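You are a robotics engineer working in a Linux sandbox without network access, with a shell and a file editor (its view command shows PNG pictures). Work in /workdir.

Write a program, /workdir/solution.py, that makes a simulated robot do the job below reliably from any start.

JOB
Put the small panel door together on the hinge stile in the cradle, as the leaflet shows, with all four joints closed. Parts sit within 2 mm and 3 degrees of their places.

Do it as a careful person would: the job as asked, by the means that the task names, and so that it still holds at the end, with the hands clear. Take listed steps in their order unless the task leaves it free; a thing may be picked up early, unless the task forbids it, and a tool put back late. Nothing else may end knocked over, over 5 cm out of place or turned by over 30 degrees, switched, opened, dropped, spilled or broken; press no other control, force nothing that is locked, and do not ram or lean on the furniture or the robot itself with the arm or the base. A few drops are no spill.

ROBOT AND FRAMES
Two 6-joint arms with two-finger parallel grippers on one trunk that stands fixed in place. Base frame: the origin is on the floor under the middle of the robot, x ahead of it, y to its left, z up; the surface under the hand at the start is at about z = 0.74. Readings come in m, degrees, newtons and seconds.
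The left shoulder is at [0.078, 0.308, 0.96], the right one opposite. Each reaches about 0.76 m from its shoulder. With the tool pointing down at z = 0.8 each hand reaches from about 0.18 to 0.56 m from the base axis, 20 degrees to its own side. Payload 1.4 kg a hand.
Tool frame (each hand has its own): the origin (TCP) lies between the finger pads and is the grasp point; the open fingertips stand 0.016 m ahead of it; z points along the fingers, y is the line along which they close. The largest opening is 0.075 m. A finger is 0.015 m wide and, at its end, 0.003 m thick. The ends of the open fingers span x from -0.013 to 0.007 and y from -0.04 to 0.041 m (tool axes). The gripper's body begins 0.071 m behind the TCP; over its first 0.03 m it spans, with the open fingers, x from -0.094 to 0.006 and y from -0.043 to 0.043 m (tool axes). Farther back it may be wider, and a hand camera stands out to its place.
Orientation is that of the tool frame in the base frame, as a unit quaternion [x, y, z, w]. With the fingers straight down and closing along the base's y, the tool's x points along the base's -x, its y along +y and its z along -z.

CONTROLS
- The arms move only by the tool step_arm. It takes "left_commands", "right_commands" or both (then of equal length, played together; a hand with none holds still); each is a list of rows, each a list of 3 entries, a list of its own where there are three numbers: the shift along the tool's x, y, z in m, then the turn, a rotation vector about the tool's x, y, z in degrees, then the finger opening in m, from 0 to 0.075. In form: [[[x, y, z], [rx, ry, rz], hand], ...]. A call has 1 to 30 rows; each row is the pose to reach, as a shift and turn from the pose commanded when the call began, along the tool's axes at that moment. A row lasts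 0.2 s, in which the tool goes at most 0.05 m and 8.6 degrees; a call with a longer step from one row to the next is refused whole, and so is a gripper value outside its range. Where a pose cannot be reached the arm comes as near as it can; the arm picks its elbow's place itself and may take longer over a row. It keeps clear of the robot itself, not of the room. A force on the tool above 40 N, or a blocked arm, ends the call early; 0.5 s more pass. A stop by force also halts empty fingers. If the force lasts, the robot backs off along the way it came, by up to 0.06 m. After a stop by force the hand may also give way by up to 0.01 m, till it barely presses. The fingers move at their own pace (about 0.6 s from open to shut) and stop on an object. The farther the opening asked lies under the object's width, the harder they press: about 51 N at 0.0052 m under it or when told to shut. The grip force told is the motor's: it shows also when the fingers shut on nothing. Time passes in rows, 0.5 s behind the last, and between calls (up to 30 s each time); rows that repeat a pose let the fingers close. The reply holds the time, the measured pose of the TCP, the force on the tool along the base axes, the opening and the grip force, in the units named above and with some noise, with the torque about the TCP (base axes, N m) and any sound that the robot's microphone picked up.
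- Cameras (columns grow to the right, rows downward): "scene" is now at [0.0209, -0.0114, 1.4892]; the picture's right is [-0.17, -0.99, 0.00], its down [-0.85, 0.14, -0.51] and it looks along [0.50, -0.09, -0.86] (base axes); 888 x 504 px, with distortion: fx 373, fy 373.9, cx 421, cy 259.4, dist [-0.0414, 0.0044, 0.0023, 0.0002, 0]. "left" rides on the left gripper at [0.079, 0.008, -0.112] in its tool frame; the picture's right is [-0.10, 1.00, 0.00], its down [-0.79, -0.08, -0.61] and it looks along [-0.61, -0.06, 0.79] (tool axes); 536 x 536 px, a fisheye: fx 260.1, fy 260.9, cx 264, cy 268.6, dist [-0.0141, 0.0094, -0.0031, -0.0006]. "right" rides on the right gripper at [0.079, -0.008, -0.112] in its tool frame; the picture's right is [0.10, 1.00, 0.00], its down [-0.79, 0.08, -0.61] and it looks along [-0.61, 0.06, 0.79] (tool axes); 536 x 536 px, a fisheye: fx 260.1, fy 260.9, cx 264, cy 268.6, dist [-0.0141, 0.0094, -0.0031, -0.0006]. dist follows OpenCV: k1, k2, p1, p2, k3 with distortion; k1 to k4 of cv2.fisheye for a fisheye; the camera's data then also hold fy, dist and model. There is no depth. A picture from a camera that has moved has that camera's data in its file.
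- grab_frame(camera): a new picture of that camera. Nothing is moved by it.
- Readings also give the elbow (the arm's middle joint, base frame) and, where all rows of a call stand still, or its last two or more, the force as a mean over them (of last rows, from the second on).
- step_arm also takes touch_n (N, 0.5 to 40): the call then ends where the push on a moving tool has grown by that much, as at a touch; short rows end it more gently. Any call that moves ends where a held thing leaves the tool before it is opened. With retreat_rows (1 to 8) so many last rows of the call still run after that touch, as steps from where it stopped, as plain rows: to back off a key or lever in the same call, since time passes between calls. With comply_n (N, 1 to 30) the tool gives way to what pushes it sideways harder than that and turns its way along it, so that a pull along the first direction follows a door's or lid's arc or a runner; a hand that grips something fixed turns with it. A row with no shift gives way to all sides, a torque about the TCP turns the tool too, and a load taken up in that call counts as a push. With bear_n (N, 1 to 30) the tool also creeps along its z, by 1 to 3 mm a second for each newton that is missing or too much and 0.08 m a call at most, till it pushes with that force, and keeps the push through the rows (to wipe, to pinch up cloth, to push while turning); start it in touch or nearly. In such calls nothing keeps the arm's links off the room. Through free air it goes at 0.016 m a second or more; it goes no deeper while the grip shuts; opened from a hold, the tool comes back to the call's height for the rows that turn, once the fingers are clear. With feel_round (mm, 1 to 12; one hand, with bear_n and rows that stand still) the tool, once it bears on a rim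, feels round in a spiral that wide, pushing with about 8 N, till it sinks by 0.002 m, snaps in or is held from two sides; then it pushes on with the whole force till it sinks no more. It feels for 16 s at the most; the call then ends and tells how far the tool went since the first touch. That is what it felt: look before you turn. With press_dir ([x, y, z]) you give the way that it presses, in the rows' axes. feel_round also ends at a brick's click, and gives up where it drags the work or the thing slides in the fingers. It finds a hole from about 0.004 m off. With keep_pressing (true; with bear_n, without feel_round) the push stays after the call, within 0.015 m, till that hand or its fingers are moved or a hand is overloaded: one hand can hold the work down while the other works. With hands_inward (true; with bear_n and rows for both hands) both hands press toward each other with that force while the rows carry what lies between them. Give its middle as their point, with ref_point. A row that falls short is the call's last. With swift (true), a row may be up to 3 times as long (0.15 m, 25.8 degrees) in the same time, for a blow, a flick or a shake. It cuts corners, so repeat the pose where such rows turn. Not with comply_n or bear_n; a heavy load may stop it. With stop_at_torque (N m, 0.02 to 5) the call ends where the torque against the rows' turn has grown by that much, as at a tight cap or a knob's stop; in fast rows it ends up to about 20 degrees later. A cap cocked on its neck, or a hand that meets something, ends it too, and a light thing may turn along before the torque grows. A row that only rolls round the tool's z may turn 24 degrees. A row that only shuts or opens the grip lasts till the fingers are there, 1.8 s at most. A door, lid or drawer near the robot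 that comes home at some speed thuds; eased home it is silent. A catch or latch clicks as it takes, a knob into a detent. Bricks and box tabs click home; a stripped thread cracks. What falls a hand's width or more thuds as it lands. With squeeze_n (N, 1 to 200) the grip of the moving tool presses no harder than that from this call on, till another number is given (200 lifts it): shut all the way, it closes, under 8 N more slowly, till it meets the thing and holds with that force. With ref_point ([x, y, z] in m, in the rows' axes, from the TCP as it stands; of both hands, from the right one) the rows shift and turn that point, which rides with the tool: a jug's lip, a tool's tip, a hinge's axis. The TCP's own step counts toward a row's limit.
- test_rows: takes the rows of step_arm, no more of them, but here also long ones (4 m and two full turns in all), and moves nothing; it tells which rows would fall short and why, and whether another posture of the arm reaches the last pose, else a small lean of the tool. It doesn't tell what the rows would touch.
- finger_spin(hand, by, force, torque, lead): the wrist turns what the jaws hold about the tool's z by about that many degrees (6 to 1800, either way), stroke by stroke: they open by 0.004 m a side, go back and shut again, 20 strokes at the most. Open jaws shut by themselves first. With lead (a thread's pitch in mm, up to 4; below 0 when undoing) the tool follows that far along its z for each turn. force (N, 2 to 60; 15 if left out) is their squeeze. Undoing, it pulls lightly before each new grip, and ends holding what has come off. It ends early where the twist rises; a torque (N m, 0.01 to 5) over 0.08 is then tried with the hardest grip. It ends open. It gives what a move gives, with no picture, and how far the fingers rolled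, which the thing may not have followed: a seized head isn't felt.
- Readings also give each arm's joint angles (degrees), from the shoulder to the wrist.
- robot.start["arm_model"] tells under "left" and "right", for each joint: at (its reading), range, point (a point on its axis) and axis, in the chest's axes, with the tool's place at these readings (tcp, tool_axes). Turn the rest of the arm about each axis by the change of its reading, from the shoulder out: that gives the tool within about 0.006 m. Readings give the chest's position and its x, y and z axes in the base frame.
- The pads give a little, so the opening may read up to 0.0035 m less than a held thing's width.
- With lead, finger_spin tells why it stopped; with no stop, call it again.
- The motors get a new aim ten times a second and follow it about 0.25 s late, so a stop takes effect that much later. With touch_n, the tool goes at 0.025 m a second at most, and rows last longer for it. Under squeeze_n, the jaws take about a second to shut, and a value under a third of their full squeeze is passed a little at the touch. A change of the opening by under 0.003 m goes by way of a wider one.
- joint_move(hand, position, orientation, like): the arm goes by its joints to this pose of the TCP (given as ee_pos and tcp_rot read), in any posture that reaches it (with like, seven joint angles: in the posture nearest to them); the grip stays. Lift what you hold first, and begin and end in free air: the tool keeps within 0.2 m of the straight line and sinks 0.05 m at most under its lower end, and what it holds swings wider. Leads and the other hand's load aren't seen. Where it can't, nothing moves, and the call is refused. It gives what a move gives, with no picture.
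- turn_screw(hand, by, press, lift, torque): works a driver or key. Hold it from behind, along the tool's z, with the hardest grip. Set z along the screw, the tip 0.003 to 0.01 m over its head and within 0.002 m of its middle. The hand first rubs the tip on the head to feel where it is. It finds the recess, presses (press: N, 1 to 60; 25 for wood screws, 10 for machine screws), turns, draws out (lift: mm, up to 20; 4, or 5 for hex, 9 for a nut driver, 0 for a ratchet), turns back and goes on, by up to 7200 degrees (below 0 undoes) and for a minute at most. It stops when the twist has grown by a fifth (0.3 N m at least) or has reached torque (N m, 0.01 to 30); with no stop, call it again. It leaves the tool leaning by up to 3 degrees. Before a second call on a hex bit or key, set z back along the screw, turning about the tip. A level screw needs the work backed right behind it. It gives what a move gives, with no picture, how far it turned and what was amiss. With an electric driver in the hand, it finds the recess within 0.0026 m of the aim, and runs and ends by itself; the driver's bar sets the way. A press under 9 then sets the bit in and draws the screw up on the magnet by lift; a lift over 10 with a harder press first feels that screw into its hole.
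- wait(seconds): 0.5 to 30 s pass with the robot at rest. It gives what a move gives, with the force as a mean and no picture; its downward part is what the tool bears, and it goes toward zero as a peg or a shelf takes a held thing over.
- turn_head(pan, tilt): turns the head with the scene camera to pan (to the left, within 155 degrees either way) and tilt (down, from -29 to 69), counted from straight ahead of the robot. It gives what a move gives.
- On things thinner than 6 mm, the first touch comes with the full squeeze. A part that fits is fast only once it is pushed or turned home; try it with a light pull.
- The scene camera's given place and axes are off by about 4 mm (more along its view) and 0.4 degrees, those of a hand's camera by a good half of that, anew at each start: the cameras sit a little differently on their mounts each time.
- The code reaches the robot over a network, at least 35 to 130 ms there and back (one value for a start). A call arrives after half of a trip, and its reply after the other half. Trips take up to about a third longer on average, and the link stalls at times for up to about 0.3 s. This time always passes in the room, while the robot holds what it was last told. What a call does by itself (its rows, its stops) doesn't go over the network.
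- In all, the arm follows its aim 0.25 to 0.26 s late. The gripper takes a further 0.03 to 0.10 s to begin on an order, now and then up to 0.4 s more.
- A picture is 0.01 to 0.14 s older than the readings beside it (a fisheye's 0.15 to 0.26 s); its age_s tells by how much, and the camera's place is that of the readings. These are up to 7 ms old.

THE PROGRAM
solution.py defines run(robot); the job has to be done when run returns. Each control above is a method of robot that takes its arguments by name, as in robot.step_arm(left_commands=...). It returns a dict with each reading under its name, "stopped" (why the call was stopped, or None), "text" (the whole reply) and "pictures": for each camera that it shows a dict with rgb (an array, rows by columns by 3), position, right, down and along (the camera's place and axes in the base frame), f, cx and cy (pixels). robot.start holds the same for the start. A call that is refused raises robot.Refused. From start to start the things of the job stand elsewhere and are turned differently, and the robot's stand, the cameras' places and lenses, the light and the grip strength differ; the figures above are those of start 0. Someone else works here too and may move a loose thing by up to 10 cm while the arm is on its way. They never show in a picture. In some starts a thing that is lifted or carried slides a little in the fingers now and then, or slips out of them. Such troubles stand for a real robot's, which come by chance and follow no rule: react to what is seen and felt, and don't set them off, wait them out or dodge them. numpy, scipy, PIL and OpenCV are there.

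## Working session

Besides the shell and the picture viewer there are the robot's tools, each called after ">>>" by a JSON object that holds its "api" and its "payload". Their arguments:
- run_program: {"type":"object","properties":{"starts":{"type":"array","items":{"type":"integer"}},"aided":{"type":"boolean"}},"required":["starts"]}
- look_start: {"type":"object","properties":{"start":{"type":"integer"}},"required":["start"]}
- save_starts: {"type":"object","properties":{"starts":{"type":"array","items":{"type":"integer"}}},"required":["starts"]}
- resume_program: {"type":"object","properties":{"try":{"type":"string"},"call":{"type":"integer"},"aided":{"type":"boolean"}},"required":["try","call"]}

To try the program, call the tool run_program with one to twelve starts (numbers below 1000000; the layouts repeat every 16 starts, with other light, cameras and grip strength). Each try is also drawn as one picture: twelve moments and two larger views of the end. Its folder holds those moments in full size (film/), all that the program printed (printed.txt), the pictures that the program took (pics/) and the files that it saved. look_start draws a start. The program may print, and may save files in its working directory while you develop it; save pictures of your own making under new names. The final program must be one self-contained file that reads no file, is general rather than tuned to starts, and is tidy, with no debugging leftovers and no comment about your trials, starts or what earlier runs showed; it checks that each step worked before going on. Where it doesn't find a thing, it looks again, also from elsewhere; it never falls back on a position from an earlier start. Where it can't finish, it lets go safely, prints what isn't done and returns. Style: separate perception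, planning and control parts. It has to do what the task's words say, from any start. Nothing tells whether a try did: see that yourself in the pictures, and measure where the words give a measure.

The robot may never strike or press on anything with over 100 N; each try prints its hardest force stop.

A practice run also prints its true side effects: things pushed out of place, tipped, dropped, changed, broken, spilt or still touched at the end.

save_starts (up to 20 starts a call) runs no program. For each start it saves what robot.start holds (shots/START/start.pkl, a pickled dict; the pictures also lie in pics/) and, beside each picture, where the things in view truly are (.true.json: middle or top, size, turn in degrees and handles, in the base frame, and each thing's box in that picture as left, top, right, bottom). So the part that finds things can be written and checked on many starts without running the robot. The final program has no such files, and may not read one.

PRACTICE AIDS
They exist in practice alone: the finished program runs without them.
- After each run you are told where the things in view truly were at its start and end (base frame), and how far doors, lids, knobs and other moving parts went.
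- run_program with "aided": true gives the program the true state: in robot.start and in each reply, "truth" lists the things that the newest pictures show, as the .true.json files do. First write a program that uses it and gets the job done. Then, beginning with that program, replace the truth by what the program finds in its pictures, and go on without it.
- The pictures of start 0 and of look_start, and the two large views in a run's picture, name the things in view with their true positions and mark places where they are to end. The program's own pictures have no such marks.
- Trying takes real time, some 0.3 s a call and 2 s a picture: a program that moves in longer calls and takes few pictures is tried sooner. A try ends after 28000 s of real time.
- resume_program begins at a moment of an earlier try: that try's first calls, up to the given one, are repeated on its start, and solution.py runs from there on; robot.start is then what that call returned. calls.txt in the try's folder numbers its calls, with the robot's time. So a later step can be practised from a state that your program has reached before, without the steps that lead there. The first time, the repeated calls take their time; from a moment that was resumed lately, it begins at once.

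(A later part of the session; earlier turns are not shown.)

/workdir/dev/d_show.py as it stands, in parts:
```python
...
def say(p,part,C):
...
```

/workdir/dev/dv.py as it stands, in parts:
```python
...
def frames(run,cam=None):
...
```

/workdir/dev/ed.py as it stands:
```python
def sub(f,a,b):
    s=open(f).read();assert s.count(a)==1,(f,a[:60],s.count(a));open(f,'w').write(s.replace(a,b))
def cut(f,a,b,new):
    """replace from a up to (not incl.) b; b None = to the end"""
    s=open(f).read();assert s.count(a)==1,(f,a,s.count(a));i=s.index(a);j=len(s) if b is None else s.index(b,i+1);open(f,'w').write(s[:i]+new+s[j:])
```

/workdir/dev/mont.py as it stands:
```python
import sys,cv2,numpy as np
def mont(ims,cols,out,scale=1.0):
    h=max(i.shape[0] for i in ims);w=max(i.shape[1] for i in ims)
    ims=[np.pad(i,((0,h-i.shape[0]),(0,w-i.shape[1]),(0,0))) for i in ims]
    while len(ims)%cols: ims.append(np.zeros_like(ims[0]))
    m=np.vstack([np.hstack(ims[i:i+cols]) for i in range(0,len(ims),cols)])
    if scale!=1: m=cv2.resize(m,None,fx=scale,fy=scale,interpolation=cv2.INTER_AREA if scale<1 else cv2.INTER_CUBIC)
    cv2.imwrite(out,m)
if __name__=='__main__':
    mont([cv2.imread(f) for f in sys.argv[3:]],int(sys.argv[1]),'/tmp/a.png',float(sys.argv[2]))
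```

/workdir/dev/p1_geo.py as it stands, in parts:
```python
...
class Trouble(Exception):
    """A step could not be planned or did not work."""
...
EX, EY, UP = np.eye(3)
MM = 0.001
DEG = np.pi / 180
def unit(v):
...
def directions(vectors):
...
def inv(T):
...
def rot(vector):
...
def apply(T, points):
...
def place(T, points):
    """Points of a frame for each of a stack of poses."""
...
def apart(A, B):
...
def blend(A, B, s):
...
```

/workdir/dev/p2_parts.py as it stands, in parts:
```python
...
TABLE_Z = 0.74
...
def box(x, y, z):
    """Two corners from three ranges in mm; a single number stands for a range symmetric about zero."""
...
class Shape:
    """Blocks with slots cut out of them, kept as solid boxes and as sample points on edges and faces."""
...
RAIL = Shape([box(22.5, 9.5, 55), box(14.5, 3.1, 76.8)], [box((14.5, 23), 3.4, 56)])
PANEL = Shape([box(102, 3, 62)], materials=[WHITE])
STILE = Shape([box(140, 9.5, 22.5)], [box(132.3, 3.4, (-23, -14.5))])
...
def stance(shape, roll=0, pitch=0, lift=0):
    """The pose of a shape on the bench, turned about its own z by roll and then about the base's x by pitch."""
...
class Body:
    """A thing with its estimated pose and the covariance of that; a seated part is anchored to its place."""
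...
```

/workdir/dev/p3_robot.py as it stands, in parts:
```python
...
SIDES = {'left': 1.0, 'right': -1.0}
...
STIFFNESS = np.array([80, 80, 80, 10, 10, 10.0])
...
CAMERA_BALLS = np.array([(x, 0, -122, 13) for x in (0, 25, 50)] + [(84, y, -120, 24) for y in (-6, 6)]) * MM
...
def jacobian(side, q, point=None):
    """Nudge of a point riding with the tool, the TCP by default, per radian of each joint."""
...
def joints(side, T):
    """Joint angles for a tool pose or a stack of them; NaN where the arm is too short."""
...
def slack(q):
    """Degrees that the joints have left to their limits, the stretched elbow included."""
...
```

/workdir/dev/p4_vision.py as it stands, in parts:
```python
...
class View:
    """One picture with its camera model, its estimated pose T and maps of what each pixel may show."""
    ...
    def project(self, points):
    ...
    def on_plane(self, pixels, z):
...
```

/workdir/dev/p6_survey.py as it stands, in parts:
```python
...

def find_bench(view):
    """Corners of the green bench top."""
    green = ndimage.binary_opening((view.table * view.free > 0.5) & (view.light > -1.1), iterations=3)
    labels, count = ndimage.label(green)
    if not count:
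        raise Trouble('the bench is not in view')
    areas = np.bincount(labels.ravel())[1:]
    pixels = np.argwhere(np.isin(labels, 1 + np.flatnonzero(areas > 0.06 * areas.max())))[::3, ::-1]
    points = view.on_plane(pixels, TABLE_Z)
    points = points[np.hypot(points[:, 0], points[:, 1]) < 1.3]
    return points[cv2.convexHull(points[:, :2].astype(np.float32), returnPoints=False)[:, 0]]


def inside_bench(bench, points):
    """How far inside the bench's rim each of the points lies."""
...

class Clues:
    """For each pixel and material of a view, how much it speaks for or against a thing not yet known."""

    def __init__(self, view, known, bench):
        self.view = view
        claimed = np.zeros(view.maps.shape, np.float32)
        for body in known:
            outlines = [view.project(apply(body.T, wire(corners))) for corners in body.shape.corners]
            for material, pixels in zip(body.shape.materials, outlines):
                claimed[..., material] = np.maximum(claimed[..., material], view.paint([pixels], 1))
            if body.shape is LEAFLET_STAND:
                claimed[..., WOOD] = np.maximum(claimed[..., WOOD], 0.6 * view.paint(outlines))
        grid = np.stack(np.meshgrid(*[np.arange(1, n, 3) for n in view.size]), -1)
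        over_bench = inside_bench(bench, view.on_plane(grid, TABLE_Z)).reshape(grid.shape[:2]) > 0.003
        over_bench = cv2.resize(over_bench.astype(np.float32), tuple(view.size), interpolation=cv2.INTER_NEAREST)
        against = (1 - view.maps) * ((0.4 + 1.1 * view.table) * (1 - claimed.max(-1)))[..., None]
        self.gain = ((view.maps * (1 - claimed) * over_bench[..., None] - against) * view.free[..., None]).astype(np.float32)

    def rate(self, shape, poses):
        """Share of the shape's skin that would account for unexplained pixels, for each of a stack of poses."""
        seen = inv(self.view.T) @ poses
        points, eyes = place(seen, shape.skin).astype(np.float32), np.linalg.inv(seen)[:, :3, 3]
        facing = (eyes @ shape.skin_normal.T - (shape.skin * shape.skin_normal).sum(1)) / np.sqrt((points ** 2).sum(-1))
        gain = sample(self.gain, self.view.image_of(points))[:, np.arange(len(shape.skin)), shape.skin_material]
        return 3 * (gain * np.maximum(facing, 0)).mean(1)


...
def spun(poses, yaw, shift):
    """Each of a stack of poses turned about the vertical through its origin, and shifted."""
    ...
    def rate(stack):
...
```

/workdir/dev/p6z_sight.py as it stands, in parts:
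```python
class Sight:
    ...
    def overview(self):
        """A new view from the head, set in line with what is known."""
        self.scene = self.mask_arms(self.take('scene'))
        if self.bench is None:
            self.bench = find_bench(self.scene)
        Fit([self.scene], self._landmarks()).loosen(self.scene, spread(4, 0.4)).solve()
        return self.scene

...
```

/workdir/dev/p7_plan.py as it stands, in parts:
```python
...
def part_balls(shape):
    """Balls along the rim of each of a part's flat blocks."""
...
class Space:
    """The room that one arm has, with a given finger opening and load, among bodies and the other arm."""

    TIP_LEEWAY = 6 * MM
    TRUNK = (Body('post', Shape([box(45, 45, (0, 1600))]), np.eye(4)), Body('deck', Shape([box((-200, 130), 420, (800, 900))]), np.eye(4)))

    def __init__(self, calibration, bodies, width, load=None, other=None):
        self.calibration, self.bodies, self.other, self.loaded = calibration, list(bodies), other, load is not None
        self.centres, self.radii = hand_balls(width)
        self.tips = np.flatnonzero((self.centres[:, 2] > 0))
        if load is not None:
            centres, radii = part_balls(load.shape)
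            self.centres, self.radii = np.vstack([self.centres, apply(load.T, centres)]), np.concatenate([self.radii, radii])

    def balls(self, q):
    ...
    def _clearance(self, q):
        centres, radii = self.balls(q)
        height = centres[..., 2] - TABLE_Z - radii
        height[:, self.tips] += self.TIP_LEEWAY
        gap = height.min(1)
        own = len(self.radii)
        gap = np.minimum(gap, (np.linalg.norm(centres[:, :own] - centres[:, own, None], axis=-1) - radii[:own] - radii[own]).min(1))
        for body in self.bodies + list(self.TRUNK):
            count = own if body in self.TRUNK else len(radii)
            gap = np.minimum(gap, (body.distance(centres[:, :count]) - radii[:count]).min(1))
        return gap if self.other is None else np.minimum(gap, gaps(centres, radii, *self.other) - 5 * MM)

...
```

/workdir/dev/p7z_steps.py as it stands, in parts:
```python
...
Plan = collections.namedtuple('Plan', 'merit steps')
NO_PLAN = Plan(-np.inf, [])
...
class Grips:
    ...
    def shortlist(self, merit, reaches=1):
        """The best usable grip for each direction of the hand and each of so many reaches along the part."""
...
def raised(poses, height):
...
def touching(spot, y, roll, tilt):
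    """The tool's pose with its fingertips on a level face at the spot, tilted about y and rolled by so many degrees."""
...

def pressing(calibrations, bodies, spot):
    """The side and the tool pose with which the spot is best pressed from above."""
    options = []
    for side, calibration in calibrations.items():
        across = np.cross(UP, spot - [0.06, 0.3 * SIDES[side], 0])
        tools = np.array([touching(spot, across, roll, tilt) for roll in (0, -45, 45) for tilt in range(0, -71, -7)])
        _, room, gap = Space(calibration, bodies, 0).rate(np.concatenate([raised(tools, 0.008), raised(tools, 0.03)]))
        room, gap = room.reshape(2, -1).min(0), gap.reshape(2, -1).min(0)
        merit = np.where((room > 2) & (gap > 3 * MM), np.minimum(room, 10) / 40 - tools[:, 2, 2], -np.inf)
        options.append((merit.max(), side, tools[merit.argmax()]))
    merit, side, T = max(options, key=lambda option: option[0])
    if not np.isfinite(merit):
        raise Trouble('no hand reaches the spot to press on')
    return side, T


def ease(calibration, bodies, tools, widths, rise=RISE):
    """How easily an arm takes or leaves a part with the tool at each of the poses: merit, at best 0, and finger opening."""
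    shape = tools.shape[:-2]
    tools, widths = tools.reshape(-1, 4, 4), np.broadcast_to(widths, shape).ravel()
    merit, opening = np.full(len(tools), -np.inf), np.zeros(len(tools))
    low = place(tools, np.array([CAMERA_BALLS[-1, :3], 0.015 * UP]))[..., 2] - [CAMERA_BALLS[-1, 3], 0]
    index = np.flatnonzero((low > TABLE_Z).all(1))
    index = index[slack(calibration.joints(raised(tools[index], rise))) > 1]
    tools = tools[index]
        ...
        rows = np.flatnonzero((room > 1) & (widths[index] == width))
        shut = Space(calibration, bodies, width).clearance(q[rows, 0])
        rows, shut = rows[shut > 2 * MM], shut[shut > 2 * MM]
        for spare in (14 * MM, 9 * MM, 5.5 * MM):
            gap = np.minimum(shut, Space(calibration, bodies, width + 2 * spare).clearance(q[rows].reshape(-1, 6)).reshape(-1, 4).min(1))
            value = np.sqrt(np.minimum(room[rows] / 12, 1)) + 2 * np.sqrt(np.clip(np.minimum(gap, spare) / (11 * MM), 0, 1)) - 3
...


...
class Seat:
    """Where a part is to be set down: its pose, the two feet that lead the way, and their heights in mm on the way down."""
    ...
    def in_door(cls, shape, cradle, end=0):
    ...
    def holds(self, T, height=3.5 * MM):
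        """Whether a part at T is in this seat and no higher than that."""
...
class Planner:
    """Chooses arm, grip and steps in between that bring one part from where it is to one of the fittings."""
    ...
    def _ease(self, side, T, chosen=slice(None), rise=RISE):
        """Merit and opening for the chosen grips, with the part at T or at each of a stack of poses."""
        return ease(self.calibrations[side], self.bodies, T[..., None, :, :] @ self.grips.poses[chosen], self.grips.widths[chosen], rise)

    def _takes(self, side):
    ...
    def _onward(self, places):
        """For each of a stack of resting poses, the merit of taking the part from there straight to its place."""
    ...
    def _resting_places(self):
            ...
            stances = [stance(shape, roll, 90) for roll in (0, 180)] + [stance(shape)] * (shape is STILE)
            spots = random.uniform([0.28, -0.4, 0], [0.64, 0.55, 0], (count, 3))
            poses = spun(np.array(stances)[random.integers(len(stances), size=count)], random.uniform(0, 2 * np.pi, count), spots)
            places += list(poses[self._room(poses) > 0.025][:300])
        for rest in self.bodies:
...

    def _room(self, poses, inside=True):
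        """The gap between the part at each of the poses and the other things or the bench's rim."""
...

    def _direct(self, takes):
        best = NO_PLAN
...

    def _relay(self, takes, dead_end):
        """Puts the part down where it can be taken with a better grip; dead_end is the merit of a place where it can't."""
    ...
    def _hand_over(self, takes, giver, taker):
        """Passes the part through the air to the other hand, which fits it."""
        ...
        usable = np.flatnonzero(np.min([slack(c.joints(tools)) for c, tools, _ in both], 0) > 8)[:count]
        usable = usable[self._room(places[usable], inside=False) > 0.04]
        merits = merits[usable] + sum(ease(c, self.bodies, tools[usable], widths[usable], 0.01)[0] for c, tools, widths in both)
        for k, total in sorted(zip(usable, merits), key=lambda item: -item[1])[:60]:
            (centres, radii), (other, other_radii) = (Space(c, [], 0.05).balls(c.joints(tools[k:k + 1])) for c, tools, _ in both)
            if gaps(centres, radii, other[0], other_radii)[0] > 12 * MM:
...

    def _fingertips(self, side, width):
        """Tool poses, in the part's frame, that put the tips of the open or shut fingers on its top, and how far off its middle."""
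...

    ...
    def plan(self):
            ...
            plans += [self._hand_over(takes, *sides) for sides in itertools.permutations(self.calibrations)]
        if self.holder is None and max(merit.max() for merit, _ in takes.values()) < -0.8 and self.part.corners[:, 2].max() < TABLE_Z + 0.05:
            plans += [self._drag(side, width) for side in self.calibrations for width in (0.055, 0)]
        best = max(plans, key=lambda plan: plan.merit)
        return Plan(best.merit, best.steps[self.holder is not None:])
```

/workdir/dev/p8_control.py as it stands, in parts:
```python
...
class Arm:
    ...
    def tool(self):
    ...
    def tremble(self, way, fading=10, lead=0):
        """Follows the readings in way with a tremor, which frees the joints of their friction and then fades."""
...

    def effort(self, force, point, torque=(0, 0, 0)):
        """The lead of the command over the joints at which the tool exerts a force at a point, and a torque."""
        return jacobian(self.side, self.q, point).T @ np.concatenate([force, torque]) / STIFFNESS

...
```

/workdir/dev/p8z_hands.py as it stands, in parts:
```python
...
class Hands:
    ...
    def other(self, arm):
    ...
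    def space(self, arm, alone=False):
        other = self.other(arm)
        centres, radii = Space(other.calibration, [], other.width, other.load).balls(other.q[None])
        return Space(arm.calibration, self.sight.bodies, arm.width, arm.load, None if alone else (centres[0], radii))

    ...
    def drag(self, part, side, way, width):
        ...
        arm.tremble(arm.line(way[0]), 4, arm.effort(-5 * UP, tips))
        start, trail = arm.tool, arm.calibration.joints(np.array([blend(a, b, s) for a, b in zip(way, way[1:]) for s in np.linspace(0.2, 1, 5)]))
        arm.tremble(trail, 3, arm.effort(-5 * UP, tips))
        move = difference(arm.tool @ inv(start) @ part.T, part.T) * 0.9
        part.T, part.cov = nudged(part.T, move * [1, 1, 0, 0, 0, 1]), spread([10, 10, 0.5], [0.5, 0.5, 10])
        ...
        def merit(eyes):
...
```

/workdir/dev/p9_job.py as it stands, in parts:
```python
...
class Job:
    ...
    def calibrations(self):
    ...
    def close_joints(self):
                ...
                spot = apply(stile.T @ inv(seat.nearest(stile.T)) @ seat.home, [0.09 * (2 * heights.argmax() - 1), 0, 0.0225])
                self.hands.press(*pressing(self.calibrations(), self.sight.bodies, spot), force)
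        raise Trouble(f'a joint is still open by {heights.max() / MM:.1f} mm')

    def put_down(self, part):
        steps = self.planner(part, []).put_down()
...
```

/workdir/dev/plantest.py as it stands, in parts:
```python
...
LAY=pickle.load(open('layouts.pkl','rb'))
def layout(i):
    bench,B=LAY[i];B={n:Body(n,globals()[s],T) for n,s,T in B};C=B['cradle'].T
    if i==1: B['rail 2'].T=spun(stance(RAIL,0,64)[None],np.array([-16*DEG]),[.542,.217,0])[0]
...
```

```bash
cd /workdir/dev; cat > e.py <<'E'
from ed import *
cut('p6_survey.py',"def find_bench(view)","class Clues",'''class Bench:
    """The outline of the green bench top, whose front edge is the only one that a hand may reach round."""

    BORDER, UNDERCUT = 0.02, 0.07

    def __init__(self, view):
        green = ndimage.binary_opening((view.table * view.free > 0.5) & (view.light > -1.1), iterations=3)
        labels, count = ndimage.label(green)
        if not count:
            raise Trouble('the bench is not in view')
        areas = np.bincount(labels.ravel())[1:]
        pixels = np.argwhere(np.isin(labels, 1 + np.flatnonzero(areas > 0.06 * areas.max())))[::3, ::-1]
        points = view.on_plane(pixels, TABLE_Z)
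        corners = cv2.convexHull(points[np.hypot(points[:, 0], points[:, 1]) < 1.3, :2].astype(np.float32))[:, 0]
        sides = np.roll(corners, -1, 0) - corners
        self.inward = directions(sides[:, ::-1] * [-1, 1])
        self.levels, self.front = (corners * self.inward).sum(1), np.argmin(sides[:, 1])

    def inside(self, points):
        """How far inside the rim each of the points lies."""
        return (points[..., :2] @ self.inward.T - self.levels).min(-1)

    def overhang(self, points):
        return self.levels[self.front] - points[..., :2] @ self.inward[self.front]

    def distance(self, points):
        out, high = self.overhang(points) - self.BORDER, points[..., 2] - TABLE_Z
        return np.where(out > 0, np.minimum(np.hypot(out, np.maximum(high, 0)), high + self.UNDERCUT), high)


''')
sub('p6_survey.py',"inside_bench(bench, view.on_plane(grid, TABLE_Z))","bench.inside(view.on_plane(grid, TABLE_Z))")
sub('p6z_sight.py',"find_bench(self.scene)","Bench(self.scene)")
sub('p7_plan.py',"def __init__(self, calibration, bodies, width, load=None, other=None):\n        self.calibration, self.bodies, self.other, self.loaded = calibration, list(bodies), other, load is not None",
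 "def __init__(self, calibration, bench, bodies, width, load=None, other=None):\n        self.calibration, self.bench, self.bodies = calibration, bench, list(bodies)\n        self.other, self.loaded = other, load is not None")
sub('p7_plan.py',"height = centres[..., 2] - TABLE_Z - radii","height = self.bench.distance(centres) - radii")
sub('p7_plan.py',"box((-200, 130), 420, (800, 900))","box((-200, 130), 420, (600, 900))")
sub('p8z_hands.py',"Space(other.calibration, [], other.width","Space(other.calibration, None, [], other.width")
sub('p8z_hands.py',"Space(arm.calibration, self.sight.bodies,","Space(arm.calibration, self.sight.bench, self.sight.bodies,")
f='p7z_steps.py'
sub(f,"def pressing(calibrations, bodies, spot)","def pressing(calibrations, bench, bodies, spot)")
sub(f,"Space(calibration, bodies, 0)","Space(calibration, bench, bodies, 0)")
sub('p9_job.py',"pressing(self.calibrations(), self.sight.bodies","pressing(self.calibrations(), self.sight.bench, self.sight.bodies")
sub(f,"def ease(calibration, bodies, tools",'''def over_bench(bench, tools):
    """Whether the camera and the middle of the fingertips are off the bench, for each of a stack of tool poses."""
    return (bench.distance(place(tools, np.array([CAMERA_BALLS[-1, :3], 0.015 * UP]))) > [CAMERA_BALLS[-1, 3], 0]).all(1)


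def ease(calibration, bench, bodies, tools''')
cut(f,"    low = place(tools, np.array([CAMERA_BALLS[-1, :3], 0.015 * UP]))[..., 2]","    index = index[slack","    index = np.flatnonzero(over_bench(bench, tools))\n")
sub(f,"Space(calibration, bodies, width).clearance","Space(calibration, bench, bodies, width).clearance")
sub(f,"Space(calibration, bodies, width + 2 * spare)","Space(calibration, bench, bodies, width + 2 * spare)")
sub(f,"ease(self.calibrations[side], self.bodies, T[..., None, :, :] @ self.grips.poses[chosen], self.grips.widths[chosen], rise)",
      "ease(self.calibrations[side], self.bench, self.bodies, tools, self.grips.widths[chosen], rise)")
sub(f,"        return ease(self.calibrations[side], self.bench","        tools = T[..., None, :, :] @ self.grips.poses[chosen]\n        return ease(self.calibrations[side], self.bench")
sub(f,"ease(c, self.bodies, tools[usable]","ease(c, self.bench, self.bodies, tools[usable]")
sub(f,"Space(c, [], 0.05)","Space(c, None, [], 0.05)")
cut(f,"    def _room(self","    def _direct",'''    def room(self, poses):
        """The gap between the part at each of the poses and the other things."""
        centres, radii = part_balls(self.part.shape)
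        points = place(poses, centres).astype(np.float32)
        return (np.min([body.distance(points) for body in self.bodies], 0) - radii).min(1)

    def worth(self, places):
        """How good each of a stack of poses, all in the part's present stance, is for going on from."""
        upright = np.abs(self.grips.poses[:, :3, 1] @ self.part.T[2, :3])
        level = upright > 0.7 if self.part.shape is PANEL else (upright < 0.5) & over_bench(self.bench, self.part.T @ self.grips.poses)
        chosen = self.grips.shortlist(np.where(level & self.grips.shallow, self.grips.firmness, -np.inf), 3)
        taking = np.max([self._ease(side, places, chosen)[0].max(1, initial=-np.inf) for side in self.calibrations], 0)
        return np.maximum(self._onward(places), taking - 2)

''')
sub(f,"            places += list(poses[self._room(poses) > 0.025][:300])","            inside = self.bench.inside(place(poses, shape.corners[0])).min(1)\n            places += list(poses[np.minimum(self.room(poses), inside) > 0.025][:300])")
sub(f,"spots = random.uniform([0.28, -0.4, 0], [0.64, 0.55, 0], (count, 3))","spots = random.uniform([0.28, -0.5, 0], [0.64, 0.55, 0], (count, 3))")
sub(f,"usable = usable[self._room(places[usable], inside=False) > 0.04]","usable = usable[self.room(places[usable]) > 0.04]")
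cut(f,"    def _fingertips(self","    def put_down","")
cut(f,"        if self.holder is None and max(merit.max()",None,'''        best = max(plans, key=lambda plan: plan.merit)
        if self.holder is None and self.rise and (max(merit.max() for merit, _ in takes.values()) < -0.8 or not best.steps):
            best = Slider(self).improve(best)
        return Plan(best.merit, best.steps[self.holder is not None:])


class Slider:
    """Plans how to slide a lying part under the fingertips to where it can be taken, on a grid of shifts and turns."""

    STEP, REACH = np.array([0.015, 0.015, 15 * DEG]), np.array([18, 28, 7])
    COST = np.array([2.5, 2.5, 0.25])

    def __init__(self, planner):
        self.planner, self.part = planner, planner.part
        self.moves = (np.indices(2 * self.REACH + 1).reshape(3, -1).T - self.REACH) * self.STEP
        self.places, self.here = self._moved(self.moves), len(self.moves) // 2
        self.least_room = min(planner.room(self.part.T[None])[0] - MM, 6 * MM)

    def _moved(self, moves):
        return spun(np.tile(self.part.T, (len(moves), 1, 1)), moves[:, 2], moves * [1, 1, 0])

    def _space(self, side, width):
        return Space(self.planner.calibrations[side], self.planner.bench, self.planner.bodies, width)

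    def _top(self, offset):
        """The point of the part's upper face at a level offset from its middle."""
        column = self.part.T[:3, 3] + offset + np.outer(np.arange(0.06, -0.06, -0.5 * MM), UP)
        return column[np.argmax(self.part.distance(column) < 0)]

    def _passable(self):
        """The places at which the part lies free and safe on the bench, and a fingertip can get at it."""
        planner, half = self.planner, self.part.shape.blocks[0, 1]
        cells = np.flatnonzero(planner.bench.inside(self.places[:, :3, 3]) > (0.02 if self.part.shape is PANEL else 0.045))
        cells = cells[planner.room(self.places[cells]) > self.least_room]
        passable, top = np.arange(len(self.places)) == self.here, self._top(0 * UP)[2]
        for along, tilt, side in itertools.product((0, 0.6, -0.6), (-40, -52, -10), SIDES):
            cells = cells[~passable[cells]]
            spots = place(self.places[cells], along * np.diag(half)[[half.argmax()]])[:, 0] * [1, 1, 0]
            headings = np.arctan2(spots[:, 1] - 0.3 * SIDES[side], spots[:, 0] - 0.06)
            tools = spun(np.tile(np.eye(4), (len(cells), 1, 1)), headings, spots) @ touching((top + 2 * MM) * UP, EY, 0, tilt)
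            _, room, gap = self._space(side, 0).rate(tools)
            passable[cells] = (room > 1) & (gap > 5 * MM)
        return passable

    def _spread(self, values, passable):
        """For each place, the best of the values less the cost of sliding to where it holds."""
        size = 2 * self.REACH + 1
        costs = np.linalg.norm(np.moveaxis(np.indices((3, 3, 3)) - 1, 0, -1) * self.STEP * self.COST, axis=-1)
        values = np.maximum(values, -99).reshape(size)
        for _ in range(70):
            values = np.where(passable.reshape(size), ndimage.grey_dilation(values, structure=-costs, mode='nearest'), -99)
        return values.ravel()

    def _values(self):
        """For each place, the merit of having the part there: to take it, or to slide it on."""
        passable = self._passable()
        cost = -self._spread(np.where(np.arange(len(passable)) == self.here, 0.0, -99), passable)
        cells = np.flatnonzero(cost < 50)
        if self.part.shape is PANEL:
            cells = cells[self.planner.bench.overhang(self.places[cells, :3, 3]) > -0.05]
        cells = cells[np.argsort(np.random.default_rng(5).exponential(size=len(cells)) * np.exp(4 * cost[cells]))[:450]]
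        worth = np.full(len(passable), -np.inf)
        worth[[*cells, self.here]] = self.planner.worth(self.places[[*cells, self.here]])
        return worth, self._spread(worth, passable)

    def _fingertips(self, side, width):
        """Tool poses, in the part's frame, that put the tips of the open or shut fingers on its top, and how far off its middle."""
        T, half = self.part.T, self.part.shape.blocks[0, 1]
        axis, outward = unit(T[:3, half.argmax()] * [1, 1, 0]), unit((T[:3, 3] - [0.06, 0.3 * SIDES[side], 0]) * [1, 1, 0])
        across = np.cross(axis, UP) * np.sign(np.cross(axis, UP) @ outward + 1e-9)
        breadth, length = np.abs(across @ T[:3, :3]) @ half, 0.8 * half.max() - 0.47 * width
        spots = [along * length * axis - near * max(breadth - 0.014, 0) * across for along in (0, -1, 1) for near in (0, 0.8)]
        skews = (0,) if breadth < 0.02 else (0, -20, 20) if breadth < 0.04 else range(-75, 76, 30)
        turns = ([(np.cross(UP, across), skew, roll) for skew in skews for roll in (0, 180)] if width else
                 [(np.cross(UP, outward), 0, roll) for roll in (0, -45, 45, -75, 75, -105, 105)])
        choices = list(itertools.product(map(self._top, spots), turns, (0, -20, -33, -43, -52)))
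        tools = np.array([touching(spot, rot(UP * skew * DEG) @ y, roll, tilt) for spot, (y, skew, roll), tilt in choices])
        off_middle = np.array([np.linalg.norm((choice[0] - T[:3, 3])[:2]) for choice in choices]) / half.max()
        _, room, gap = self._space(side, width).rate(np.concatenate([tools, raised(tools, 0.02)]))
        usable = ((room > 1) & (gap > 5 * MM)).reshape(2, -1).all(0)
        return inv(T) @ tools[usable], off_middle[usable]

    def _drag(self, side, width, values):
        """The best single slide; the part can be turned only under two fingertips apart."""
        planner, (hands, off_middle) = self.planner, self._fingertips(side, width)
        values = np.where((width > 0) | (self.moves[:, 2] == 0), values, -np.inf)
        cells = np.argsort(-values)[:np.isfinite(values).sum()]
        reached = slack(planner.calibrations[side].joints(self.places[cells[:2500], None] @ hands)).max(1, initial=0) > 1
        cells = cells[:2500][reached]
        if not len(cells):
            return NO_PLAN
        trails = np.stack([self._moved(s * self.moves[cells]) for s in np.linspace(0, 1, 9)], 1)
        free = np.flatnonzero(planner.room(trails.reshape(-1, 4, 4)).reshape(len(cells), -1).min(1) > self.least_room)[:250]
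        cells, tools = cells[free], trails[free][:, None] @ hands[:, None]
        room = slack(planner.calibrations[side].joints(np.concatenate([tools, raised(tools[:, :, -1:], 0.02)], 2))).min(-1)
        supported = planner.bench.inside(tools[:, :, -1, :3, 3]) > 0.3 * width
        comfort = np.where((room > 1) & supported, np.sqrt(np.clip(room / 12, 0, 1)) - 1 - (0.5 if width else 1) * off_middle, -np.inf)
        choice = np.argsort(-comfort - np.random.default_rng(6).uniform(0, 0.3, comfort.shape), axis=1)[:, :8]
        tools, comfort = tools[np.arange(len(cells))[:, None], choice], np.take_along_axis(comfort, choice, 1)
        comfort[self._space(side, width).rate(tools.reshape(-1, 4, 4))[2].reshape(tools.shape[:3]).min(-1, initial=1) < 5 * MM] = -np.inf
        if not np.isfinite(comfort).any():
            return NO_PLAN
        total = values[cells, None] + 0.4 * comfort - planner.DETOUR * (1 if width else 1.3)
        k, j = np.unravel_index(total.argmax(), total.shape)
        return Plan(total[k, j], [('drag', side, tools[k, j], width)])

    def improve(self, plan):
        """A slide, if that leads to something better than the plan."""
        if self.part.corners[:, 2].max() > TABLE_Z + 0.075:
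            return plan
        worth, prospects = self._values()
        toppling = 1 + 5 * (np.abs(self.part.T[2, 0]) > 0.8 and self.part.shape is RAIL)
        costs = np.linalg.norm(self.moves * self.COST, axis=1)
        values = np.maximum(worth - toppling * costs, prospects - self.planner.DETOUR - 0.3 * costs)
        values[(prospects < prospects[self.here] + 0.03) | (prospects < -50)] = -np.inf
        drag = max((self._drag(side, width, values) for side in SIDES for width in (0.055, 0)), key=lambda option: option.merit)
        return drag if drag.merit > max(plan.merit, worth[self.here] if plan.steps else -np.inf) else plan
''')
sub('p8z_hands.py',"for s in np.linspace(0.2, 1, 5)]))","for s in np.linspace(0, 1, 2 + int(apart(a, b)[0] / (6 * MM) + apart(a, b)[1] / (3 * DEG)))[1:]]))")
sub('p8z_hands.py',"        start, trail = arm.tool, arm.calibration.joints(np.array([blend(a, b, s) for a, b in zip(way, way[1:]) for s in np.linspace(0, 1, 2 + int(apart(a, b)[0] / (6 * MM) + apart(a, b)[1] / (3 * DEG)))[1:]]))",
"        start, shares = arm.tool, np.linspace(0, 1, 2 + int(np.dot(apart(*way[:2]), [1 / (6 * MM), 1 / (3 * DEG)])))[1:]\n        trail = arm.calibration.joints(np.array([blend(a, b, s) for a, b in zip(way, way[1:]) for s in shares]))")
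sub('p8z_hands.py',"        arm.tremble(trail, 3, arm.effort(-5 * UP, tips))\n","        arm.tremble([q + arm.effort(-5 * UP, apply(arm.calibration.tool(q), 0.016 * UP), q) for q in trail], 3)\n")
sub('p8_control.py','''    def effort(self, force, point, torque=(0, 0, 0)):
        """The lead of the command over the joints at which the tool exerts a force at a point, and a torque."""
        return jacobian(self.side, self.q, point).T @ np.concatenate([force, torque]) / STIFFNESS''','''    def effort(self, force, point, q=None):
        """The lead of the command over the joints, now or at q, at which the tool exerts a force at a point."""
        return jacobian(self.side, self.q if q is None else q, point)[:3].T @ force / STIFFNESS''')
sub('plantest.py',"bench,B=LAY[i];","b,B=LAY[i];bench=Bench.__new__(Bench);c=b[:,:2];e=np.roll(c,-1,0)-c;bench.inward=directions(e[:,::-1]*[-1,1]);bench.levels=(c*bench.inward).sum(1);bench.front=np.argmin(e[:,1]);")
E
python e.py; cat > slidetest.py <<'E'
from plantest import *
def sim(i,n,T=None,seated=(),steps=6):
    bench,B,C=layout(i);F=[Seat.in_door(RAIL,C,e) for e in (-1,1)]
    for m,e in seated: B[m].T=F[e].home
    F=[f for e,f in enumerate(F) if e not in [x[1] for x in seated]] if n[0]=='r' else [Seat.in_door(B[n].shape,C)]
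    if n=='stile': B['panel'].T=Seat.in_door(PANEL,C).home
    if T is not None: B[n].T=T
    print('==',i,n,B[n].T[:2,3])
    for k in range(steps):
        t=time.time();p=Planner(cal,bench,[b for b in B.values() if b is not B[n]],B[n],F).plan();print('   ',say(p,B[n],C),round(time.time()-t),'s',flush=True)
        if not p.steps: break
        s=p.steps[-1]
        if s[0]=='drag': B[n].T=blend(B[n].T,s[2][-1]@inv(s[2][0])@B[n].T,.92)
        elif len(s[2].goals)==1: B[n].T=s[3]
        else: break
def flat(sh,x,y,yaw): return spun(stance(sh,0,90)[None],np.array([yaw*DEG]),[x,y,0])[0]
if __name__=='__main__':
    for i in (0,4,7):
        B=layout(i)[1];sim(i,max(('rail 1','rail 2'),key=lambda n:B[n].T[0,3]))
    sim(1,'rail 2',flat(RAIL,.626,.032,-5),[('rail 1',1)])
    both=[('rail 1',1),('rail 2',0)]
    sim(13,'panel',flat(PANEL,.39,-.05,20),both);sim(3,'panel',flat(PANEL,.42,-.1,70),both)
E
python slidetest.py
```

```text
== 0 rail 2 [0.66 0.08]
    -1.7 drag l by [-60.  60. -15.] tilt 43 w0.055 6 s
    -1.0 take l w45/73 at[  0 -13   3] tilt22; fit l x-0.1 z[ 0  9 -4] short 0 1 s
== 4 rail 1 [ 0.67 -0.06]
    -3.0 drag l by [-15. 375.  -0.] tilt 52 w0 4 s
    -1.7 drag l by [-60. 120. -30.] tilt 43 w0.055 6 s
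    -0.6 take l w45/73 at[ 0 13 -3] tilt23; fit l x-0.1 z[ 0  9 -4] short 0 1 s
== 7 rail 2 [0.67 0.23]
    -1.6 drag l by [-75.  90.  30.] tilt 43 w0.055 7 s
    -0.7 take l w45/73 at[  0 -13 -19] tilt23; fit l x0.1 z[ 0  9 -4] short 0 1 s
== 1 rail 2 [0.63 0.03]
    -5.3 drag l by [  0. 150.  15.] tilt 43 w0.055 3 s
    -3.1 drag l by [ 0. 30. 15.] tilt 43 w0.055 3 s
    -1.1 take l w45/73 at[  0  14 -48] tilt7; fit l x-0.1 z[ 0 10 -1] short 0 1 s
== 13 panel [ 0.39 -0.05]
    -inf  8 s
== 3 panel [ 0.42 -0.1 ]
    -inf  4 s
```

```bash
cd /workdir/dev; cat > e.py <<'E'
from ed import *
sub('p7z_steps.py',"values = np.where((width > 0) | (self.moves[:, 2] == 0), values, -np.inf)","near = np.linalg.norm(self.moves[:, :2], axis=1) < (0.2 if width else 0.14)\n        values = np.where(near & ((width > 0) | (self.moves[:, 2] == 0)), values, -np.inf)")
E
python e.py; cat > t.py <<'E'
from slidetest import *
bench,B,C=layout(13);F=[Seat.in_door(RAIL,C,e) for e in (-1,1)];B['rail 1'].T=F[0].home;B['rail 2'].T=F[1].home
B['panel'].T=flat(PANEL,.39,-.05,20)
P=Planner(cal,bench,[b for b in B.values() if b is not B['panel']],B['panel'],[Seat.in_door(PANEL,C)]);S=Slider(P)
print(S.least_room,S._passable().sum());w,p=S._values();print(np.isfinite(w).sum(),w.max(),p[S.here],S.places[w.argmax()][:2,3],S.moves[w.argmax()])
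for side in SIDES:
  for wd in (.055,0): print(len(S._fingertips(side,wd)[0]))
E
python t.py
```

```text
-0.006999980002641678 14869
0 -inf -99.0 [ 0.12 -0.47] [-0.27 -0.42 -1.83]
123
130
72
127
```

```bash
cd /workdir/dev; cat > e.py <<'E'
from ed import *
cut('p7z_steps.py',"        upright = np.abs(self.grips.poses[:, :3, 1]","        taking = np.max(",'''        grips, tools = self.grips, self.part.T @ self.grips.poses
        if self.part.shape is PANEL:
            merit = np.where(np.abs(grips.poses[:, 0, 3]) > 0.075, grips.firmness, -np.inf)
        else:
            merit = np.where((np.abs(tools[:, 2, 1]) < 0.5) & over_bench(self.bench, tools), grips.firmness, -np.inf)
        chosen = grips.shortlist(np.where(grips.shallow, merit, -np.inf), 3)
''')
E
python e.py; cat > t.py <<'E'
from slidetest import *
both=[('rail 1',1),('rail 2',0)]
sim(13,'panel',flat(PANEL,.37,-.02,20),both);sim(3,'panel',flat(PANEL,.42,-.1,0),both);sim(2,'panel',flat(PANEL,.36,-.3,80),both);sim(12,'panel',flat(PANEL,.45,-.1,80),both)
sim(3,'stile',flat(STILE,.42,-.05,80),both);sim(2,'stile',flat(STILE,.6,-.1,90),both)
E
python t.py
```

```text
== 13 panel [ 0.37 -0.02]
    -inf  6 s
== 3 panel [ 0.42 -0.1 ]
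    -inf  5 s
== 2 panel [ 0.36 -0.3 ]
    -inf  3 s
== 12 panel [ 0.45 -0.1 ]
    -3.3 drag l by [ -30. -150.  -45.] tilt 52 w0.055 6 s
    -2.9 drag l by [  0. -30.  -0.] tilt 52 w0.055 3 s
    -2.9 drag l by [  0. -15. -15.] tilt 52 w0.055 3 s
    -inf  3 s
== 3 stile [ 0.42 -0.05]
    -1.7 take l w45/73 at[66 11  0] tilt0; HAND [0.44 0.03 1.12] to w19 at[-51   0  10]; fit r x-0.0 z[-9  0 -4] short 0 2 s
== 2 stile [ 0.6 -0.1]
    -inf  2 s
```

```bash
cd /workdir/dev; cat > t.py <<'E'
from slidetest import *
bench,B,C=layout(2);F=[Seat.in_door(RAIL,C,e) for e in (-1,1)];B['rail 1'].T=F[0].home;B['rail 2'].T=F[1].home
xf=bench.levels[bench.front]/bench.inward[bench.front,0];print(xf,bench.inward[bench.front])
B['panel'].T=flat(PANEL,.36,-.3,80)
P=Planner(cal,bench,[b for b in B.values() if b is not B['panel']],B['panel'],[Seat.in_door(PANEL,C)])
for dx in (.022,.035):
 for yaw in (0,30,60,90,120,150):
    print(dx,yaw,P.worth(np.array([flat(PANEL,xf+dx,y,yaw) for y in np.arange(-.45,.5,.1)])))
S=Slider(P);print(S.least_room,S._passable().sum());w,p=S._values();print(np.isfinite(w).sum(),w.max(),p[S.here],S.places[w.argmax()][:2,3],S.moves[w.argmax()])
for y in (-.35,.15,.3):
    B['panel'].T=flat(PANEL,xf+.025,y,0);P=Planner(cal,bench,[b for b in B.values() if b is not B['panel']],B['panel'],[Seat.in_door(PANEL,C)])
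    tk={s:P._takes(s) for s in SIDES};print(y,[t[0].max() for t in tk.values()],P._direct(tk).merit,P._relay(tk,-5).merit,[P._hand_over(tk,*s).merit for s in itertools.permutations(SIDES)])
E
python t.py
```

```text
0.2995047471792721 [1. 0.]
0.022 0 [-inf -inf -inf -inf -inf -inf -inf -inf -inf -inf]
0.022 30 [-inf -inf -inf -inf -inf -inf -inf -inf -inf -inf]
0.022 60 [-inf -inf -inf -inf -inf -inf -inf -inf -inf -inf]
0.022 90 [-inf -inf -inf -inf -inf -inf -inf -inf -inf -inf]
0.022 120 [-inf -inf -inf -inf -inf -inf -inf -inf -inf -inf]
0.022 150 [-inf -inf -inf -inf -inf -inf -inf -inf -inf -inf]
0.035 0 [-inf -inf -inf -inf -inf -inf -inf -inf -inf -inf]
0.035 30 [-inf -inf -inf -inf -inf -inf -inf -inf -inf -inf]
0.035 60 [-inf -inf -inf -inf -inf -inf -inf -inf -inf -inf]
0.035 90 [-inf -inf -inf -inf -inf -inf -inf -inf -inf -inf]
0.035 120 [-inf -inf -inf -inf -inf -inf -inf -inf -inf -inf]
0.035 150 [-inf -inf -inf -inf -inf -inf -inf -inf -inf -inf]
0.006 3803
0 -inf -99.0 [ 0.09 -0.72] [-0.27 -0.42 -1.83]
-0.35 [np.float64(-inf), np.float64(-inf)] -inf -inf [-inf, -inf]
0.15 [np.float64(-inf), np.float64(-inf)] -inf -inf [-inf, -inf]
0.3 [np.float64(-inf), np.float64(-inf)] -inf -inf [-inf, -inf]
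```

```bash
cd /workdir/dev; cat > t.py <<'E'
from slidetest import *
bench,B,C=layout(2);G=Planner.GRIPS[PANEL];c=cal['right']
for y in (-.35,.15,.3):
    T=flat(PANEL,.3+.025,y,0);tools=T@G.poses;a=over_bench(bench,tools);sp=Space(c,bench,[],.034);q,room,gap=sp.rate(tools)
    print(T[:3,:3].round(1).tolist(),a.sum(),(a&(room>1)).sum(),(a&(room>1)&(gap>.002)).sum())
    i=np.flatnonzero(a&(room>1))
    if len(i):
        k=i[gap[i].argmax()];ce,ra=sp.balls(q[k:k+1]);print(gap[k],(bench.distance(ce)-ra).min(),(Space.TRUNK[1].distance(ce)-ra).min())
E
python t.py
```

```text
[[1.0, 0.0, 0.0], [0.0, 0.0, -1.0], [0.0, 1.0, 0.0]] 2025 385 0
-0.0169999897480011 -0.0169999897480011 -0.014438443
[[1.0, 0.0, 0.0], [0.0, 0.0, -1.0], [0.0, 1.0, 0.0]] 2012 149 0
-0.05899999290704727 -0.017000009072944522 -0.083234005
[[1.0, 0.0, 0.0], [0.0, 0.0, -1.0], [0.0, 1.0, 0.0]] 2002 686 0
-0.02099998341873288 -0.02099998341873288 -0.049343526
```

```bash
cd /workdir/dev; cat > t.py <<'E'
from dv import *
best=[]
for tag in ('016_start52','016_start49','016_start55'):
  for c,p,last,kw in frames(tag):
    if c=='scene': continue
    v=View(p);d=unit(np.array([.13,0,.75])-v.T[:3,3]);loc=d@v.T[:3,:3]
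    if loc[1]<.05: best.append((loc[2]-2*abs(v.T[2,3]-.85),v))
best.sort(key=lambda b:-b[0]);ims=[]
for s,v in (best[0],best[12]):
    im=cv2.resize(v.lens['rgb'][...,::-1],None,fx=1.3,fy=1.3);im=np.clip((im/255.)**.6*255,0,255).astype(np.uint8).copy();print(v.T[:3,3])
    for z in (.6,.7,.8,.9):
        for u in v.project(np.array([[.13,y,z] for y in np.linspace(-.42,.42,43)])): cv2.circle(im,tuple((u*1.3).astype(int)),1,(0,0,255) if z in(.8,.9) else (0,255,255),-1)
    ims.append(im)
cv2.imwrite('/tmp/a.jpg',np.hstack(ims))
E
python t.py
```

```text
bash:  4290 Killed                     python t.py
```

View /tmp/a.jpg

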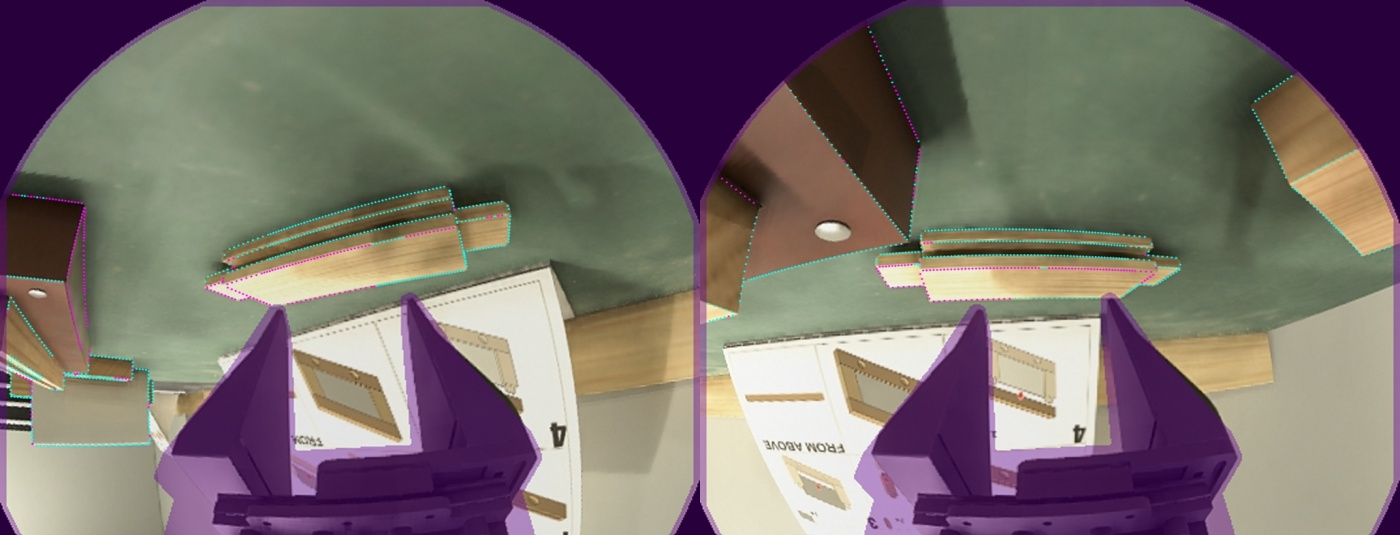

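```bash
cd /workdir/dev; rm /tmp/a.jpg; cat > t.py <<'E'
from dv import *
best=[]
for tag in ('016_start52','016_start49','016_start55'):
  for c,p,last,kw in frames(tag):
    if c=='scene': continue
    d=unit(np.array([.13,0,.75])-p['position'])
    if d@p['down']<.05: best.append((d@p['along']-2*abs(p['position'][2]-.85),p))
  best.sort(key=lambda b:-b[0]);best=best[:20]
ims=[]
for s,p in (best[0],best[12]):
    v=View(p);im=cv2.resize(v.lens['rgb'][...,::-1],None,fx=1.3,fy=1.3);im=np.clip((im/255.)**.6*255,0,255).astype(np.uint8).copy();print(v.T[:3,3])
    for z in (.6,.7,.8,.9):
        for u in v.project(np.array([[.13,y,z] for y in np.linspace(-.42,.42,43)])): cv2.circle(im,tuple((u*1.3).astype(int).tolist()),1,(0,0,255) if z in(.8,.9) else (0,255,255),-1)
    ims.append(im)
cv2.imwrite('/tmp/a.jpg',np.hstack(ims))
E
python t.py
```

```text
[0.43 0.24 0.84]
[ 0.56 -0.23  0.94]
```

View /tmp/a.jpg

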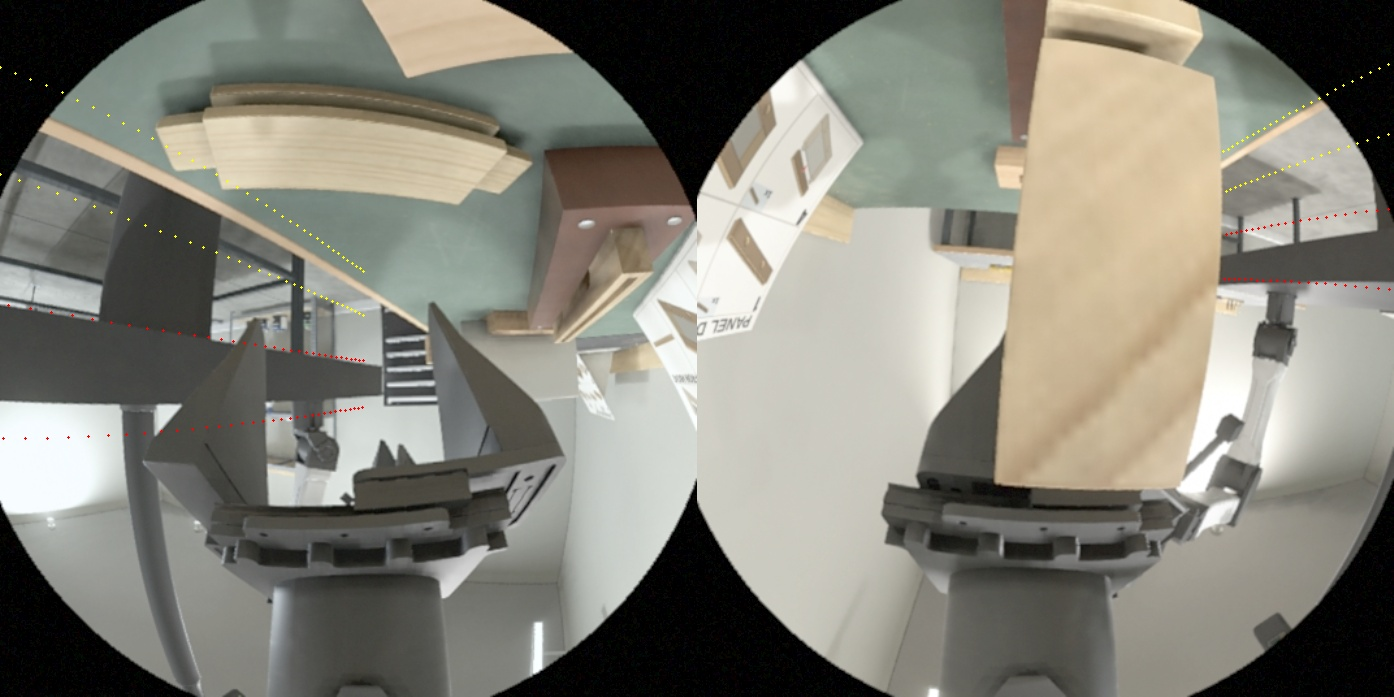

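```bash
cd /workdir/dev; cat > e.py <<'E'
from ed import *
cut('p7_plan.py',"    TRUNK = (","\n\n    def __init__","    TRUNK = Body('trunk', Shape([box(45, 45, (900, 1600)), box((-200, 130), 420, (800, 900)), box(100, 100, (500, 800))]), np.eye(4))")
sub('p7_plan.py',"""        for body in self.bodies + list(self.TRUNK):
            count = own if body in self.TRUNK else len(radii)
            gap = np.minimum(gap, (body.distance(centres[:, :count]) - radii[:count]).min(1))
""","""        for body in self.bodies + [self.TRUNK]:
            balls = np.r_[:own, own + 4:len(radii)] if body is self.TRUNK else slice(None)
            gap = np.minimum(gap, (body.distance(centres[:, balls]) - radii[balls]).min(1))
""")
sub('p6_survey.py',"BORDER, UNDERCUT = 0.02, 0.07","BORDER, UNDERCUT = 0.016, 0.08")
E
python e.py; cat > t.py <<'E'
from slidetest import *
both=[('rail 1',1),('rail 2',0)]
sim(13,'panel',flat(PANEL,.37,-.02,90),both);sim(3,'panel',flat(PANEL,.40,-.1,0),both);sim(2,'panel',flat(PANEL,.36,-.3,80),both);sim(12,'panel',flat(PANEL,.45,-.1,80),both)
E
python t.py
```

```text
== 13 panel [ 0.37 -0.02]
    -inf  3 s
== 3 panel [ 0.4 -0.1]
    -inf  3 s
== 2 panel [ 0.36 -0.3 ]
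    -inf  4 s
== 12 panel [ 0.45 -0.1 ]
    -3.6 drag l by [ -30. -150.  -45.] tilt 52 w0.055 38 s
    -3.1 drag r by [  0. -45.  -0.] tilt 52 w0.055 3 s
    -inf  3 s
```

```bash
cd /workdir/dev; cat > t.py <<'E'
from slidetest import *
bench,B,C=layout(2);G=Planner.GRIPS[PANEL];c=cal['right']
for dx in (.01,.02,.03,.04):
  row=[]
  for y in (-.35,-.25,.15,.3):
    T=flat(PANEL,.3+dx,y,0);tools=T@G.poses;sp=Space(c,bench,[],.034);q,room,gap=sp.rate(tools)
    m,o=ease(c,bench,[],tools,G.widths)
    row.append((int(((room>1)&(gap>.002)).sum()),int(np.isfinite(m).sum()),round(m.max(),1),(G.poses[m.argmax()][:3,3]*1e3).round().tolist()))
  print(dx,row)
E
python t.py
```

```text
0.01 [(0, 0, np.float64(-inf), [-94.0, 0.0, -62.0]), (0, 0, np.float64(-inf), [-94.0, 0.0, -62.0]), (0, 0, np.float64(-inf), [-94.0, 0.0, -62.0]), (0, 0, np.float64(-inf), [-94.0, 0.0, -62.0])]
0.02 [(0, 0, np.float64(-inf), [-94.0, 0.0, -62.0]), (0, 0, np.float64(-inf), [-94.0, 0.0, -62.0]), (0, 0, np.float64(-inf), [-94.0, 0.0, -62.0]), (0, 0, np.float64(-inf), [-94.0, 0.0, -62.0])]
0.03 [(0, 0, np.float64(-inf), [-94.0, 0.0, -62.0]), (0, 0, np.float64(-inf), [-94.0, 0.0, -62.0]), (0, 0, np.float64(-inf), [-94.0, 0.0, -62.0]), (0, 0, np.float64(-inf), [-94.0, 0.0, -62.0])]
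0.04 [(0, 0, np.float64(-inf), [-94.0, 0.0, -62.0]), (0, 0, np.float64(-inf), [-94.0, 0.0, -62.0]), (0, 0, np.float64(-inf), [-94.0, 0.0, -62.0]), (0, 0, np.float64(-inf), [-94.0, 0.0, -62.0])]
```

```bash
cd /workdir/dev; cat > t.py <<'E'
from slidetest import *
bench,B,C=layout(2);G=Planner.GRIPS[PANEL];c=cal['right']
slab=Body('b',Shape([box((284,900),900,(600,740))]),np.eye(4))
T=flat(PANEL,.31,-.3,0);tools=T@G.poses;sp=Space(c,bench,[],.034);q,room,gap=sp.rate(tools)
i=np.flatnonzero(room>1);ce,ra=sp.balls(q[i]);a=(slab.distance(ce)-ra).min(1);b=(bench.distance(ce)-ra).min(1);print(len(i),a.max(),b.max(),gap[i].max())
k=a.argmax();print(tools[i[k]],b[k],(Space.TRUNK.distance(ce[k])-ra).round(3)[-14:]);j=(bench.distance(ce[k])-ra).argmin();print(ce[k,j],bench.overhang(ce[k,j]),bench.distance(ce[k,j]))
E
python t.py
```

```text
631 0.05933773 -0.006999991834163666 -0.006999991834163666
[[ 0.13  0.    0.99  0.21]
 [-0.99 -0.    0.13 -0.25]
 [ 0.   -1.   -0.    0.74]
 [ 0.    0.    0.    1.  ]] -0.006999991834163666 [ 0.02  0.04  0.04  0.04  0.03  0.04  0.01 -0.08 -0.05 -0.09 -0.04  0.01  0.04  0.07]
[ 0.04 -0.23  0.69] 0.26268640488887085 0.03300000727176666
```

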